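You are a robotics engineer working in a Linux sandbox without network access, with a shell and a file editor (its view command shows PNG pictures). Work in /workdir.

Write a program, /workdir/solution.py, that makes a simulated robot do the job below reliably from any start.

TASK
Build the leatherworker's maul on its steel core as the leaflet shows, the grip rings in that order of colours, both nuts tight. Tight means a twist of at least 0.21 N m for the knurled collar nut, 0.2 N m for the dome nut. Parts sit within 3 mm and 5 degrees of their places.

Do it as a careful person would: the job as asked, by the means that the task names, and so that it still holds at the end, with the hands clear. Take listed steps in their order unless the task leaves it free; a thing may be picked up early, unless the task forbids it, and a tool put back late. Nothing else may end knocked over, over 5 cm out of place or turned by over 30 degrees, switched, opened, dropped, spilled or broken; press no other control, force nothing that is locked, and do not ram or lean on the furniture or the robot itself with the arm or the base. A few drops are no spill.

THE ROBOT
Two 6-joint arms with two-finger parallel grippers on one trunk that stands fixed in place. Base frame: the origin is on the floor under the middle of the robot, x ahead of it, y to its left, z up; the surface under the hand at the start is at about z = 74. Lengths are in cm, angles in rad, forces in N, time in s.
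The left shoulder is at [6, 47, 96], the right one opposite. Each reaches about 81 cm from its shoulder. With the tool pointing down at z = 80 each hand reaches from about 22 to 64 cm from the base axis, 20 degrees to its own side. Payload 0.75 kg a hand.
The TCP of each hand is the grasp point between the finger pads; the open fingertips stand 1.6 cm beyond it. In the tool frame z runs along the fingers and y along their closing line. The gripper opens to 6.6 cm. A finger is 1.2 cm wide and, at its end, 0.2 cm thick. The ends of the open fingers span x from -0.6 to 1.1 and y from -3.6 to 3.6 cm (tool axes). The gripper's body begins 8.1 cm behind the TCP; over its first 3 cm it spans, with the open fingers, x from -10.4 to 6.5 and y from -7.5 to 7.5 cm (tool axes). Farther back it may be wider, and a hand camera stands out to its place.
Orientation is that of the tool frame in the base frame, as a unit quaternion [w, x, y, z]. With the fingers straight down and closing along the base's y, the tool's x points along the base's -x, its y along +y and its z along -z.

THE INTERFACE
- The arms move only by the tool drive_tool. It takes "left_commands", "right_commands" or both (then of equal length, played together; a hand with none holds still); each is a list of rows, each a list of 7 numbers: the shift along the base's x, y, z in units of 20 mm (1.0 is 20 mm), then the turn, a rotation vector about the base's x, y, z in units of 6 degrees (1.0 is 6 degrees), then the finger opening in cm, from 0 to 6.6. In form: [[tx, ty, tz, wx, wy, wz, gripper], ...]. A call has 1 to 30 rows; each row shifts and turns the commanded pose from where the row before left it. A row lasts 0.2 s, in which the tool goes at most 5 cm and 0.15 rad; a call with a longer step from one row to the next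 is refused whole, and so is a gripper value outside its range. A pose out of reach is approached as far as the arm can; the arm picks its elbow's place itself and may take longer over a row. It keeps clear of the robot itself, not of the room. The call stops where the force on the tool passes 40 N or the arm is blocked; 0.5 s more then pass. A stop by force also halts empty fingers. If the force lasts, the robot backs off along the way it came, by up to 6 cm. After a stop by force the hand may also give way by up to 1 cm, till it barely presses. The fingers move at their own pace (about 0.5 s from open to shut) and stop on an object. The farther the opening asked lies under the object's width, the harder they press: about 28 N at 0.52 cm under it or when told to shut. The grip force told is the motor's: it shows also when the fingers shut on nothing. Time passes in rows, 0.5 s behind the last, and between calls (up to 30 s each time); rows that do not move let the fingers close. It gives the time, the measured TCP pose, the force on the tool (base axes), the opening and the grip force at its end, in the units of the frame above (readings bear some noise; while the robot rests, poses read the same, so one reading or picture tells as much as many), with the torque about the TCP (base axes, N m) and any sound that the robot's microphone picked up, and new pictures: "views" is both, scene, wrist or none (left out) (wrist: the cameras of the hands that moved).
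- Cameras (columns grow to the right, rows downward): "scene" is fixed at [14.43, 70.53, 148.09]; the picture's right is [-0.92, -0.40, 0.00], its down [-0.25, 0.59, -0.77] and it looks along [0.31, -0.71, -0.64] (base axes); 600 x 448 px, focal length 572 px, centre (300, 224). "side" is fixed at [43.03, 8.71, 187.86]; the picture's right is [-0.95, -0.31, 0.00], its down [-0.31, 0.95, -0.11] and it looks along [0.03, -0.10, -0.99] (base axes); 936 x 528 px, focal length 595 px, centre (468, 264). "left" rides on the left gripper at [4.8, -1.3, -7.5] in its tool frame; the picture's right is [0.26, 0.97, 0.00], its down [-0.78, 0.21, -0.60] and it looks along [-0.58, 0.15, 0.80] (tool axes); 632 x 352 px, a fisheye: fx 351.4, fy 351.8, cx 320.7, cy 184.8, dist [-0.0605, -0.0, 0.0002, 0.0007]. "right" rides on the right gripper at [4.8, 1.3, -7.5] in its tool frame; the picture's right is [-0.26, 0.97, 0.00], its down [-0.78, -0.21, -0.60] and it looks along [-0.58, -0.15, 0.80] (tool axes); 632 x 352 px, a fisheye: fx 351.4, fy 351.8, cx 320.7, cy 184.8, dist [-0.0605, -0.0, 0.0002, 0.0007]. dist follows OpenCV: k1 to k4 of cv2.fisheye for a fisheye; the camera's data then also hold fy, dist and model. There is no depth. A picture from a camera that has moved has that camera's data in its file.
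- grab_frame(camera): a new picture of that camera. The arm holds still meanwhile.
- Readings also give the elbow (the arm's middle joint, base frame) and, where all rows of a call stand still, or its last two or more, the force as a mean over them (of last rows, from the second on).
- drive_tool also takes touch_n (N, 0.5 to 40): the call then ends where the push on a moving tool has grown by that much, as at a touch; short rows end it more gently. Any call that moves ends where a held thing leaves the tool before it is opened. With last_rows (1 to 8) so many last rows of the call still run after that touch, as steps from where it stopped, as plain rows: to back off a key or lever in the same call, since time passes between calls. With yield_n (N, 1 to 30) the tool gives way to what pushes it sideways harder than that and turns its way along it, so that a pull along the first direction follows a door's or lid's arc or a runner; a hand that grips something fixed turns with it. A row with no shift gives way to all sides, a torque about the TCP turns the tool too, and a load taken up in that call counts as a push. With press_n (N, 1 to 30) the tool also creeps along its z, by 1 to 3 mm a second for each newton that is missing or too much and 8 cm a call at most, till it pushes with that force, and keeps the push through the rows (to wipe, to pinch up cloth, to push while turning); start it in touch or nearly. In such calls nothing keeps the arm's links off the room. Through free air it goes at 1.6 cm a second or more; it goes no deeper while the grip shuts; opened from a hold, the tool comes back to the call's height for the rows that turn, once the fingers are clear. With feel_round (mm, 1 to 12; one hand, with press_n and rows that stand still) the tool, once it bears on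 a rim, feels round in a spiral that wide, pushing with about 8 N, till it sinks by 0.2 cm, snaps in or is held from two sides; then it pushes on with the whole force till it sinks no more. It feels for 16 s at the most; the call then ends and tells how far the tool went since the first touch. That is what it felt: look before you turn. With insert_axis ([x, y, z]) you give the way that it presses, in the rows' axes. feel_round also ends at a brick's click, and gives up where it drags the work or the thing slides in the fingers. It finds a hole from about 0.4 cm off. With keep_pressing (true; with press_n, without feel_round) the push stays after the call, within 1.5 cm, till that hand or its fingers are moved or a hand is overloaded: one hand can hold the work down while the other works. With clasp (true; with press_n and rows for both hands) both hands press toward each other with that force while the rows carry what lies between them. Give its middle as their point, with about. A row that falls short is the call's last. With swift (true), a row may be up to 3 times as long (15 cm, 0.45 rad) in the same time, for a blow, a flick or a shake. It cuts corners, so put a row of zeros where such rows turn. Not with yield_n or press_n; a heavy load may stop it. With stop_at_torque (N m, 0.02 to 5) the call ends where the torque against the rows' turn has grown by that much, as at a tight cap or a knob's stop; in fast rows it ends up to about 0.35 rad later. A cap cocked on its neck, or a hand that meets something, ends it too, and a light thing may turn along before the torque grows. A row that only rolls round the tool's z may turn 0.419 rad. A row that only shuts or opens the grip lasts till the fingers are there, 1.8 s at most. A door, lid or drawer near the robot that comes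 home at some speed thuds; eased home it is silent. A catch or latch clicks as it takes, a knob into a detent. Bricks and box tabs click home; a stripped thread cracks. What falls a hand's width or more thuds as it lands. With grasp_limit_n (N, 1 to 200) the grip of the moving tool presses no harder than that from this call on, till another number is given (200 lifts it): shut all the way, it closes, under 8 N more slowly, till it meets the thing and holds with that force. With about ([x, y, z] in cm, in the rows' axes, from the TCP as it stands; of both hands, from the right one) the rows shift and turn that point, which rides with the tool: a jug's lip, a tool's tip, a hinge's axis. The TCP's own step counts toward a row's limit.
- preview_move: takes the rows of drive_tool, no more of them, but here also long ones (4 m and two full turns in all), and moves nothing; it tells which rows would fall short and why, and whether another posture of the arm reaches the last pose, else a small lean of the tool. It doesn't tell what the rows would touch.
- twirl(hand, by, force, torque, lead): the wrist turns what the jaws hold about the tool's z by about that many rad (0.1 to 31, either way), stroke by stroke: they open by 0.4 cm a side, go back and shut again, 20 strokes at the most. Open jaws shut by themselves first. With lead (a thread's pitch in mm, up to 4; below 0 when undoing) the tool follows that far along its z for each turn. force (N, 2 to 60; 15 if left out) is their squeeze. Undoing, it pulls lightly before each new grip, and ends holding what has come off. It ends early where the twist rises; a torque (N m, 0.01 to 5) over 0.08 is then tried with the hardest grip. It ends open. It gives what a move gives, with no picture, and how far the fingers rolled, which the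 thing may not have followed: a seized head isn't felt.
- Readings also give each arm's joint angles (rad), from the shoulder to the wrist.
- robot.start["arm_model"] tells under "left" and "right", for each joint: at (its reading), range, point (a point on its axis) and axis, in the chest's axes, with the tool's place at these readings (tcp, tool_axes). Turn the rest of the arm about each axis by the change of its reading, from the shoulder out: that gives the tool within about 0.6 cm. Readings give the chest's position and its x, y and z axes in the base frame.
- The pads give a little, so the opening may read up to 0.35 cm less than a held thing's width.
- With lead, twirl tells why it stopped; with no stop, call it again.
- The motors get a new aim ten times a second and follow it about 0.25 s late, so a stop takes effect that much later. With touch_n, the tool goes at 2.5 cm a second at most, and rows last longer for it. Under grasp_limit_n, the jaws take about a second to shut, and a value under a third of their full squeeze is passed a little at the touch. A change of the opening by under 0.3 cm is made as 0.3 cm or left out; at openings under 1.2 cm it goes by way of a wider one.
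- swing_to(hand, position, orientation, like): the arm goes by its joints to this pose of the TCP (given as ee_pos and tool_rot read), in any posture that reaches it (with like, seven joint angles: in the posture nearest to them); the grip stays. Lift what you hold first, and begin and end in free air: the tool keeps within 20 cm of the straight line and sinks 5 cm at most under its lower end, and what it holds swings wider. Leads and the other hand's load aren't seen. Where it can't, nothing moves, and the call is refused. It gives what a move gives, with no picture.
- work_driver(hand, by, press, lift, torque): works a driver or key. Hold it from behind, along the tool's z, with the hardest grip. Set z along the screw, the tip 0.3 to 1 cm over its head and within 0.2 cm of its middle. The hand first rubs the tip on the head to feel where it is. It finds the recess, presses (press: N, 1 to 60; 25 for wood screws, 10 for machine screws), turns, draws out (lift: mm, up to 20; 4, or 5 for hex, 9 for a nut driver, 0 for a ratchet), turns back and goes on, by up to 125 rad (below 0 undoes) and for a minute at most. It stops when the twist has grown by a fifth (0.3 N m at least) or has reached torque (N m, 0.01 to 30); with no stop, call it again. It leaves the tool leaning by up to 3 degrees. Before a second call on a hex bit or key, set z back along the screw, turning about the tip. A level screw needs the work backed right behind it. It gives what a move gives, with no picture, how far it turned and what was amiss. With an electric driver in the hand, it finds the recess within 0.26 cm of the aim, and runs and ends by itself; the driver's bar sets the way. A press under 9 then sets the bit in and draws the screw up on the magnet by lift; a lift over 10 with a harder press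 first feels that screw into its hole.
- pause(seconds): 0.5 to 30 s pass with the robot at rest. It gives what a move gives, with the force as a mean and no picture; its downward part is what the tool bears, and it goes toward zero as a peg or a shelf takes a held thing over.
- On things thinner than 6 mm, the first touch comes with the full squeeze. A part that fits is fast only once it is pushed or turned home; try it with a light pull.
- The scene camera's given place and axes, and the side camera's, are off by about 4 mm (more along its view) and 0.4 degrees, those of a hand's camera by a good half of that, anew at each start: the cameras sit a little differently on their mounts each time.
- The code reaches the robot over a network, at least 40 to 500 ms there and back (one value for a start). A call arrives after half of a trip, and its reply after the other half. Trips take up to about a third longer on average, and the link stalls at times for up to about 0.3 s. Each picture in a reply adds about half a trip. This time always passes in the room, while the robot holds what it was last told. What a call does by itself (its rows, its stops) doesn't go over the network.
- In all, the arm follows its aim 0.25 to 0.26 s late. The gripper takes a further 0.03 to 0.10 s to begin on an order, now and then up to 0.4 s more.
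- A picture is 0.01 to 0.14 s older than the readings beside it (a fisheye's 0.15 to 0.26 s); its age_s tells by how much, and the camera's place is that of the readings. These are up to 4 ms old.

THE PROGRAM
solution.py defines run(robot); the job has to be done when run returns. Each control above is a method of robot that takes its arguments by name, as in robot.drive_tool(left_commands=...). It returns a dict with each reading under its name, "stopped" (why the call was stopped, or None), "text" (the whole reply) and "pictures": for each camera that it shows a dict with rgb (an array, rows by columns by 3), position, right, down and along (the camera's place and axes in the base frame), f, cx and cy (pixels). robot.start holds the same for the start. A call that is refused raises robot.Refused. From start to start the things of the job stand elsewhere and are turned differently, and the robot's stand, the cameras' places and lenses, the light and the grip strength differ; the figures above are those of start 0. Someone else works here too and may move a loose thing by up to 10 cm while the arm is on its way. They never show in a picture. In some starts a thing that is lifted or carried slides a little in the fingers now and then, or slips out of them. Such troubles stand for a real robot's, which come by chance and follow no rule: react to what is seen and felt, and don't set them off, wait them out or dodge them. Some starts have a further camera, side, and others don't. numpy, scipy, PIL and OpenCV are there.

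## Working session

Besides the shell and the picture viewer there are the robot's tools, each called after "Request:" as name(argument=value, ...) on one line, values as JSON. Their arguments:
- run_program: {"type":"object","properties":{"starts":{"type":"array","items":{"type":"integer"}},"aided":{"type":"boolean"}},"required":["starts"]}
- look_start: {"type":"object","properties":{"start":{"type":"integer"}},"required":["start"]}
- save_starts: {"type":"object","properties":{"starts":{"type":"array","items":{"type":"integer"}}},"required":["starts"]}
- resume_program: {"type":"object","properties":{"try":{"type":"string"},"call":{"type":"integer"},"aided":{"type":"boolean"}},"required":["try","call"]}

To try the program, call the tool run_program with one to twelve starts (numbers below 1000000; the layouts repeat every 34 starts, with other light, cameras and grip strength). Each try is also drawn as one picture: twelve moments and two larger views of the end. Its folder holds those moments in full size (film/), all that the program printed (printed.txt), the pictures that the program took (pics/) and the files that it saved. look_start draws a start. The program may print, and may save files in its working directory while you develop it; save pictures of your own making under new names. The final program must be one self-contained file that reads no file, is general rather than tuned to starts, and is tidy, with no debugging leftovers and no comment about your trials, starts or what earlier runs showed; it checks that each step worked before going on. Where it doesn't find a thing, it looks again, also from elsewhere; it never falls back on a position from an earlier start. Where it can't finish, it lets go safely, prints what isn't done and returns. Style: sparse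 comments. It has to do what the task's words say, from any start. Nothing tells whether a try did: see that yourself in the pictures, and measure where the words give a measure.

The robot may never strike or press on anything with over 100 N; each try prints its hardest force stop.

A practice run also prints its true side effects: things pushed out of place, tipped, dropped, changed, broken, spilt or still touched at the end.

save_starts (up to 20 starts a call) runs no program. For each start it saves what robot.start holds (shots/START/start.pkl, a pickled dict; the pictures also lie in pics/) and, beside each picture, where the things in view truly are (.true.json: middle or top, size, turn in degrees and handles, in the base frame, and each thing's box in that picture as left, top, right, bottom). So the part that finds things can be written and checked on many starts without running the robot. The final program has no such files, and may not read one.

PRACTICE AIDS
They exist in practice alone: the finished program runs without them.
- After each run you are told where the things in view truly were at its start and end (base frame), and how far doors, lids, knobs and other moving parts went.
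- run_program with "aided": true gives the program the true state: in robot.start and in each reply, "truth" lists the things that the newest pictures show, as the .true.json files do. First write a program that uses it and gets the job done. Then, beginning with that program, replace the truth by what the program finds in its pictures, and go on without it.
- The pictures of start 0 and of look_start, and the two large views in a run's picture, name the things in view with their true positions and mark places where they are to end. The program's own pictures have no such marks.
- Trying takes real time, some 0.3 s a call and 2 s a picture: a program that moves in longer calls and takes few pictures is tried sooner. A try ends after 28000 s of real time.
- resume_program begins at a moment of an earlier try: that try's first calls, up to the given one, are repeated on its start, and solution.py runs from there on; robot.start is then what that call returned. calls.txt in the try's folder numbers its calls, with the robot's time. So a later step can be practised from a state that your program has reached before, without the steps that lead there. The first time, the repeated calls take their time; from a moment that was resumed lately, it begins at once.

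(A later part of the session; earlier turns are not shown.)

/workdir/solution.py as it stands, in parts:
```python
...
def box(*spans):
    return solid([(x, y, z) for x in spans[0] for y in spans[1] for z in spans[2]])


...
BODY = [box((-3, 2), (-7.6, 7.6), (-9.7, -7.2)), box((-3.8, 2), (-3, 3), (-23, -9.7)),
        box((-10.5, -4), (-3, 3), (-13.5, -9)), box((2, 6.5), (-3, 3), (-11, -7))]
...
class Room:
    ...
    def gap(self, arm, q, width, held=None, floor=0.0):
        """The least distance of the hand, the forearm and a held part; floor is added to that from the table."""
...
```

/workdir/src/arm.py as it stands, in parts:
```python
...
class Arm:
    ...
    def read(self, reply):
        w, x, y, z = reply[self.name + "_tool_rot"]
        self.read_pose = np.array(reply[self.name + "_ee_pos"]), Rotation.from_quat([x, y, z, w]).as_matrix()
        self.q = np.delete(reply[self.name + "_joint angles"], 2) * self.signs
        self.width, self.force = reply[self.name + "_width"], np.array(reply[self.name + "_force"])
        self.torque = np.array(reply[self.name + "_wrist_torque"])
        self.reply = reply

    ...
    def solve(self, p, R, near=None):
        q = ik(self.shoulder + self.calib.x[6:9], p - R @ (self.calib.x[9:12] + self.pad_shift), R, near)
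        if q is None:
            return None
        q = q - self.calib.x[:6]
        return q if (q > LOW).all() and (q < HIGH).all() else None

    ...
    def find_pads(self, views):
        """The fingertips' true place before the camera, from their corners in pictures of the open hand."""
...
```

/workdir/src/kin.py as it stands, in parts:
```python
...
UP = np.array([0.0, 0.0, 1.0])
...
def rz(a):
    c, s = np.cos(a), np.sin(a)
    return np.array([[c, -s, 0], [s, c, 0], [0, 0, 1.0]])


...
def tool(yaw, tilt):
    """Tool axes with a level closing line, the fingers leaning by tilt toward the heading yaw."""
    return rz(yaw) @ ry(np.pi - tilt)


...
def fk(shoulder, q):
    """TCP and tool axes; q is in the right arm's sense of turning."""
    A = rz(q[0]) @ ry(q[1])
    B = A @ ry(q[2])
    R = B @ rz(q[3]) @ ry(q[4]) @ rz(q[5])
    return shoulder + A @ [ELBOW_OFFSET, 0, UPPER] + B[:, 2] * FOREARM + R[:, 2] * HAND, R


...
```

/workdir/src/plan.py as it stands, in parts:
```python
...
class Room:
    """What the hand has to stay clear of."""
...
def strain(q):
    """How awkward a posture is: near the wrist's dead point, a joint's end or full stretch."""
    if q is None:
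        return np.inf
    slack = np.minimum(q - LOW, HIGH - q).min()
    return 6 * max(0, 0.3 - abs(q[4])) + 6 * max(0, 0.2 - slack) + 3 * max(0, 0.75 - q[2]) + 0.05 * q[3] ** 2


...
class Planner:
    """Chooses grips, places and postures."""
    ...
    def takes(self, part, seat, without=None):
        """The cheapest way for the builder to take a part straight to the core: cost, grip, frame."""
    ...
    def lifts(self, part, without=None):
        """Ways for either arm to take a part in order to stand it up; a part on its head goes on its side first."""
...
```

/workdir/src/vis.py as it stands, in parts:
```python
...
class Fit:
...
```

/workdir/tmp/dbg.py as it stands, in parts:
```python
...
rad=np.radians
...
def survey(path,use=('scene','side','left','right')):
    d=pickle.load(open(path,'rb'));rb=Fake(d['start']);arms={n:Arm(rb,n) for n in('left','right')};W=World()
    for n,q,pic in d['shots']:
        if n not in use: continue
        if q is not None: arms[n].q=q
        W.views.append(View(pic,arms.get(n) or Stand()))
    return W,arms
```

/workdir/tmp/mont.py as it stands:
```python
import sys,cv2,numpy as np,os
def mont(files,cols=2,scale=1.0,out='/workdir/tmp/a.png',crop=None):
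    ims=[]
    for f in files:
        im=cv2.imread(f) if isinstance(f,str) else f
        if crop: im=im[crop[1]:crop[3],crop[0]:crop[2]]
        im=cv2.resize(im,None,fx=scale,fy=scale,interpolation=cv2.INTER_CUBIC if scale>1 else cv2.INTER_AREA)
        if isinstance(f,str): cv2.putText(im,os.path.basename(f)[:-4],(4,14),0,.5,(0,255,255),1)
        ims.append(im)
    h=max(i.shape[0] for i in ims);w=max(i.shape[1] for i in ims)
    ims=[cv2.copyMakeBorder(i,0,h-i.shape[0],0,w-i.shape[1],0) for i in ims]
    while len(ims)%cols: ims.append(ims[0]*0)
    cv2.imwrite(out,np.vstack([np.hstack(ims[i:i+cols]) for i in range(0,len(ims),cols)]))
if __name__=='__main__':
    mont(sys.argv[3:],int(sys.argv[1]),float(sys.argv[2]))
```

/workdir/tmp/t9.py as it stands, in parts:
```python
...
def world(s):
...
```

```bash
cd /workdir; cat > tmp/t10.py <<'E'
exec(open('/workdir/tmp/t9.py').read().split("if __name__")[0])
BODY[0]=box((-3, 2), (-7.6, 7.6), (-9.9, -7.8))
for s,P in ((7,(58.2,-9.3)),(9,(62.4,-9.6)),(26,(64.5,-3.6))):
    W,arms=world(s);pl=Planner(W,arms)
    part=min(W.parts,key=lambda p:np.linalg.norm(p.centre[:2]-P))
    print(s,part.kind.name,part.centre,'core',W.core.x[:2],[(p.kind.name,p.centre[:2].round(1).tolist()) for p in W.parts if 0<np.linalg.norm(p.centre-part.centre)<12])
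    room=Room(W,part);full=Room(W)
    tips=np.array([[x,y,1.6] for x in TIP for y in(-.25,.25)])
    t0=time.time()
    for a in range(0,360,30):
      d=rz(rad(a))[:,0];best=[]
      for arm in arms:
        b=np.arctan2(*(part.centre-arm.shoulder)[1::-1])
        for off in range(-75,76,15):
          for tilt in range(20,71,10):
            for roll in range(0,360,30):
              R=tool(b+rad(off),rad(tilt))@rz(rad(roll));c=tips@R.T;low=c.mean(0);low[2]=c[:,2].min()
              foot=np.r_[part.centre[:2],75.2+.3]
              qs=[arm.solve(foot+d*k-low,R) for k in(-part.kind.radius-1.3,-part.kind.radius,3-part.kind.radius)]
              st=max(strain(q) for q in qs)
              if st<2:
                best.append((round(min(r.gap(arm,q,0,floor=0.7) for r,q in zip((full,room,room),qs)),2),arm.name[0],off,tilt,roll,round(st,1)))
      new=Fit(part.kind,part.centre+3*d,UP)
      print('  ',a,'%.1f'%pl.takes(new,12,part)[0],len(pl.lifts(new,part)),[tuple(v if isinstance(v,str) else float(v) for v in b) for b in sorted(best,key=lambda b:-b[0])[:3]])
    print(time.time()-t0)
E
python3 tmp/t10.py
```

```text
7 collar nut [58.2 -9.3 75.9] core [ 51.  -13.5] [('plate', [60.5, -17.9]), ('pommel', [59.9, -1.6])]
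   0 0.8 4 [(-0.05, 'r', 45.0, 50.0, 180.0, 0.4), (-0.3, 'r', 45.0, 60.0, 60.0, 0.7), (-0.37, 'r', 45.0, 50.0, 270.0, 1.0)]
   30 1.2 4 [(-0.1, 'r', 45.0, 60.0, 30.0, 0.6), (-0.22, 'r', 45.0, 50.0, 90.0, 0.5), (-0.32, 'r', 45.0, 50.0, 270.0, 1.1)]
   60 1.7 2 [(0.09, 'r', 45.0, 50.0, 90.0, 0.5), (-0.16, 'r', 45.0, 50.0, 150.0, 0.4), (-0.3, 'r', 45.0, 30.0, 60.0, 1.0)]
   90 1.3 1 [(0.25, 'r', 60.0, 40.0, 240.0, 1.5), (-0.01, 'r', 45.0, 50.0, 150.0, 0.3), (-0.09, 'r', 45.0, 40.0, 150.0, 0.3)]
   120 1.8 4 [(0.33, 'r', 60.0, 40.0, 240.0, 1.3), (0.06, 'r', 45.0, 20.0, 120.0, 1.6), (-0.06, 'r', 60.0, 50.0, 270.0, 1.3)]
   150 3.0 3 [(-0.03, 'r', 45.0, 50.0, 270.0, 1.0), (-0.03, 'r', 45.0, 60.0, 0.0, 0.7), (-0.08, 'r', 45.0, 30.0, 30.0, 1.3)]
   180 inf 0 [(-0.08, 'r', 45.0, 50.0, 180.0, 0.8), (-0.26, 'r', 45.0, 60.0, 60.0, 1.0), (-0.36, 'r', 45.0, 50.0, 0.0, 0.8)]
   210 inf 0 [(-0.12, 'r', 45.0, 40.0, 60.0, 1.2), (-0.29, 'r', 45.0, 50.0, 60.0, 0.9), (-0.32, 'r', 45.0, 50.0, 90.0, 0.9)]
   240 inf 0 [(-0.32, 'r', 45.0, 50.0, 150.0, 0.7), (-0.37, 'r', 45.0, 50.0, 60.0, 0.7), (-0.37, 'r', 45.0, 50.0, 90.0, 0.8)]
   270 2.3 5 [(-0.33, 'r', -45.0, 50.0, 90.0, 1.2), (-0.45, 'r', 45.0, 50.0, 150.0, 0.4), (-0.49, 'r', 45.0, 30.0, 30.0, 1.2)]
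   300 1.7 5 [(-0.12, 'r', 60.0, 40.0, 240.0, 1.1), (-0.21, 'r', 60.0, 40.0, 150.0, 1.5), (-0.32, 'r', 45.0, 30.0, 120.0, 0.4)]
   330 0.7 5 [(-0.13, 'r', -60.0, 50.0, 120.0, 1.1), (-0.14, 'r', -60.0, 40.0, 120.0, 1.3), (-0.22, 'r', 45.0, 50.0, 270.0, 0.8)]
8.751379489898682
9 red ring [62.4 -9.6 75.7] core [ 56.  -13.5] []
   0 4.6 0 [(-0.56, 'r', -45.0, 50.0, 210.0, 1.3), (-0.6, 'r', -45.0, 50.0, 120.0, 1.1), (-0.67, 'r', -45.0, 60.0, 90.0, 1.3)]
   30 inf 0 [(-1.11, 'r', -30.0, 60.0, 300.0, 0.6), (-1.17, 'r', -45.0, 50.0, 120.0, 1.3), (-1.17, 'r', 30.0, 60.0, 60.0, 0.6)]
   60 inf 0 [(-0.66, 'r', 30.0, 30.0, 270.0, 1.7), (-0.95, 'r', 30.0, 40.0, 270.0, 0.5), (-1.05, 'r', 45.0, 50.0, 240.0, 1.2)]
   90 inf 0 [(-1.0, 'r', 45.0, 40.0, 240.0, 1.4), (-1.14, 'r', 30.0, 30.0, 270.0, 1.2), (-1.14, 'r', 30.0, 40.0, 270.0, 0.4)]
   120 5.2 0 [(-1.0, 'r', 45.0, 40.0, 270.0, 1.4), (-1.02, 'r', 45.0, 40.0, 240.0, 1.3), (-1.1, 'r', -45.0, 60.0, 60.0, 1.1)]
   150 inf 0 [(-0.67, 'r', -45.0, 60.0, 90.0, 1.2), (-0.9, 'r', -45.0, 50.0, 120.0, 1.1), (-1.02, 'r', 30.0, 50.0, 60.0, 0.6)]
   180 inf 0 [(-1.24, 'r', 30.0, 50.0, 90.0, 0.9), (-1.3, 'r', 30.0, 50.0, 60.0, 0.8), (-1.31, 'r', 30.0, 50.0, 30.0, 0.8)]
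   210 inf 0 [(-1.08, 'r', -30.0, 40.0, 90.0, 1.4), (-1.08, 'r', -30.0, 50.0, 90.0, 1.2), (-1.08, 'r', -30.0, 60.0, 90.0, 0.9)]
   240 inf 0 [(-0.65, 'r', 30.0, 40.0, 270.0, 1.1), (-1.23, 'r', -30.0, 70.0, 0.0, 1.1), (-1.3, 'r', -30.0, 60.0, 300.0, 0.9)]
   270 inf 0 [(-1.06, 'r', 45.0, 50.0, 240.0, 1.2), (-1.07, 'r', -30.0, 60.0, 270.0, 0.8), (-1.18, 'r', -30.0, 40.0, 210.0, 0.8)]
   300 inf 0 [(-0.42, 'r', -45.0, 60.0, 60.0, 1.2), (-0.67, 'r', -45.0, 60.0, 90.0, 1.3), (-0.7, 'r', -45.0, 50.0, 180.0, 1.2)]
   330 inf 0 [(-0.67, 'r', -45.0, 60.0, 90.0, 1.1), (-0.7, 'r', -45.0, 60.0, 0.0, 1.1), (-0.74, 'r', -45.0, 60.0, 60.0, 1.1)]
6.41280722618103
26 dome nut [64.5 -3.6 76.2] core [56.  -8.5] [('brown ring', [63.7, -13.9])]
   0 inf 0 [(-1.44, 'r', -15.0, 60.0, 270.0, 1.3), (-1.57, 'r', 15.0, 60.0, 240.0, 1.2), (-1.58, 'r', 0.0, 50.0, 120.0, 1.2)]
   30 inf 0 [(-1.42, 'r', 0.0, 50.0, 90.0, 1.2), (-1.58, 'r', 15.0, 60.0, 300.0, 1.2), (-1.6, 'r', 15.0, 60.0, 30.0, 1.2)]
   60 inf 0 [(-1.55, 'r', 15.0, 60.0, 0.0, 1.2), (-1.77, 'r', 15.0, 60.0, 240.0, 1.3), (-1.77, 'r', 15.0, 60.0, 300.0, 1.2)]
   90 inf 0 [(-1.54, 'r', 15.0, 60.0, 0.0, 1.2), (-1.56, 'r', -15.0, 60.0, 120.0, 1.1), (-1.56, 'r', 15.0, 70.0, 0.0, 1.1)]
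   120 inf 0 [(-1.54, 'r', 15.0, 60.0, 240.0, 1.0), (-1.56, 'r', 15.0, 50.0, 120.0, 0.9), (-1.57, 'r', 15.0, 50.0, 0.0, 0.9)]
   150 inf 0 [(-1.55, 'r', 15.0, 60.0, 240.0, 1.1), (-1.56, 'r', 0.0, 50.0, 150.0, 1.1), (-1.6, 'r', 15.0, 60.0, 0.0, 1.1)]
   180 inf 0 [(-1.98, 'r', 0.0, 70.0, 0.0, 1.4), (-1.99, 'r', 0.0, 70.0, 330.0, 1.4), (-2.24, 'r', 0.0, 70.0, 60.0, 1.4)]
   210 inf 0 []
   240 inf 0 [(-2.75, 'r', 0.0, 70.0, 30.0, 1.5), (-2.77, 'r', 0.0, 70.0, 330.0, 1.5)]
   270 inf 0 [(-1.6, 'r', 15.0, 60.0, 0.0, 1.3), (-1.62, 'r', -15.0, 60.0, 120.0, 1.2), (-1.63, 'r', -15.0, 60.0, 0.0, 1.3)]
   300 inf 0 [(-1.56, 'r', 15.0, 50.0, 90.0, 1.0), (-1.56, 'r', 15.0, 60.0, 90.0, 1.1), (-1.61, 'r', -15.0, 60.0, 120.0, 1.0)]
   330 4.3 1 [(-1.46, 'r', 15.0, 50.0, 90.0, 1.2), (-1.46, 'r', 15.0, 60.0, 90.0, 1.1), (-1.57, 'r', 15.0, 60.0, 30.0, 1.0)]
2.6022961139678955
```

```bash
cd /workdir; cat > tmp/t7.py <<'E'
exec(open('/workdir/tmp/dbg.py').read())
ims=[]
for f in sorted(glob.glob('runs/006_start*/survey.pkl')):
    W,arms=survey(f)
    for n,arm in arms.items():
        vs=[v for v in W.views if v.mount is arm]
        v=vs[-1];arm.q=v.q;arm.width=6.59
        R=v.told.R;rel=np.array([4.8,-1.3*arm.side,-7.5])
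        p,R=fk(arm.shoulder,v.q)
        M=np.c_[[0.26*arm.side,0.97,0],[-.78,.21*arm.side,-.6],[-.58,.15*arm.side,.8]];u,_,vt=np.linalg.svd(M);M=u@vt
        R=v.told.R@M.T;arm.read_pose=(v.told.c-R@rel,R)
        print(f,n,arm.find_pads(vs),arm.pad_shift)
        ims.append(np.clip(np.exp(np.max([v.light for v in vs],0))*200,0,255).astype(np.uint8)[20:200,130:520])
mont([cv2.cvtColor(i,cv2.COLOR_GRAY2BGR) for i in ims],4,1.2)
E
python3 tmp/t7.py
```

```text
runs/006_start0/survey.pkl left True [ 0.01 -0.14 -0.  ]
runs/006_start0/survey.pkl right True [ 0.2   0.04 -0.13]
runs/006_start16/survey.pkl left True [-0.32  0.01  0.57]
runs/006_start16/survey.pkl right True [0.14 0.11 0.29]
runs/006_start22/survey.pkl left True [ 0.32 -0.29 -0.33]
runs/006_start22/survey.pkl right True [-0.27 -0.    0.16]
runs/006_start26/survey.pkl left True [-0.07 -0.27  0.11]
runs/006_start26/survey.pkl right True [ 0.21 -0.03  0.12]
runs/006_start4/survey.pkl left True [-0.2  -0.28 -0.06]
runs/006_start4/survey.pkl right True [-0.03  0.04  0.36]
runs/006_start9/survey.pkl left True [-0.13  0.2  -0.06]
runs/006_start9/survey.pkl right True [ 0.3   0.13 -0.24]
```

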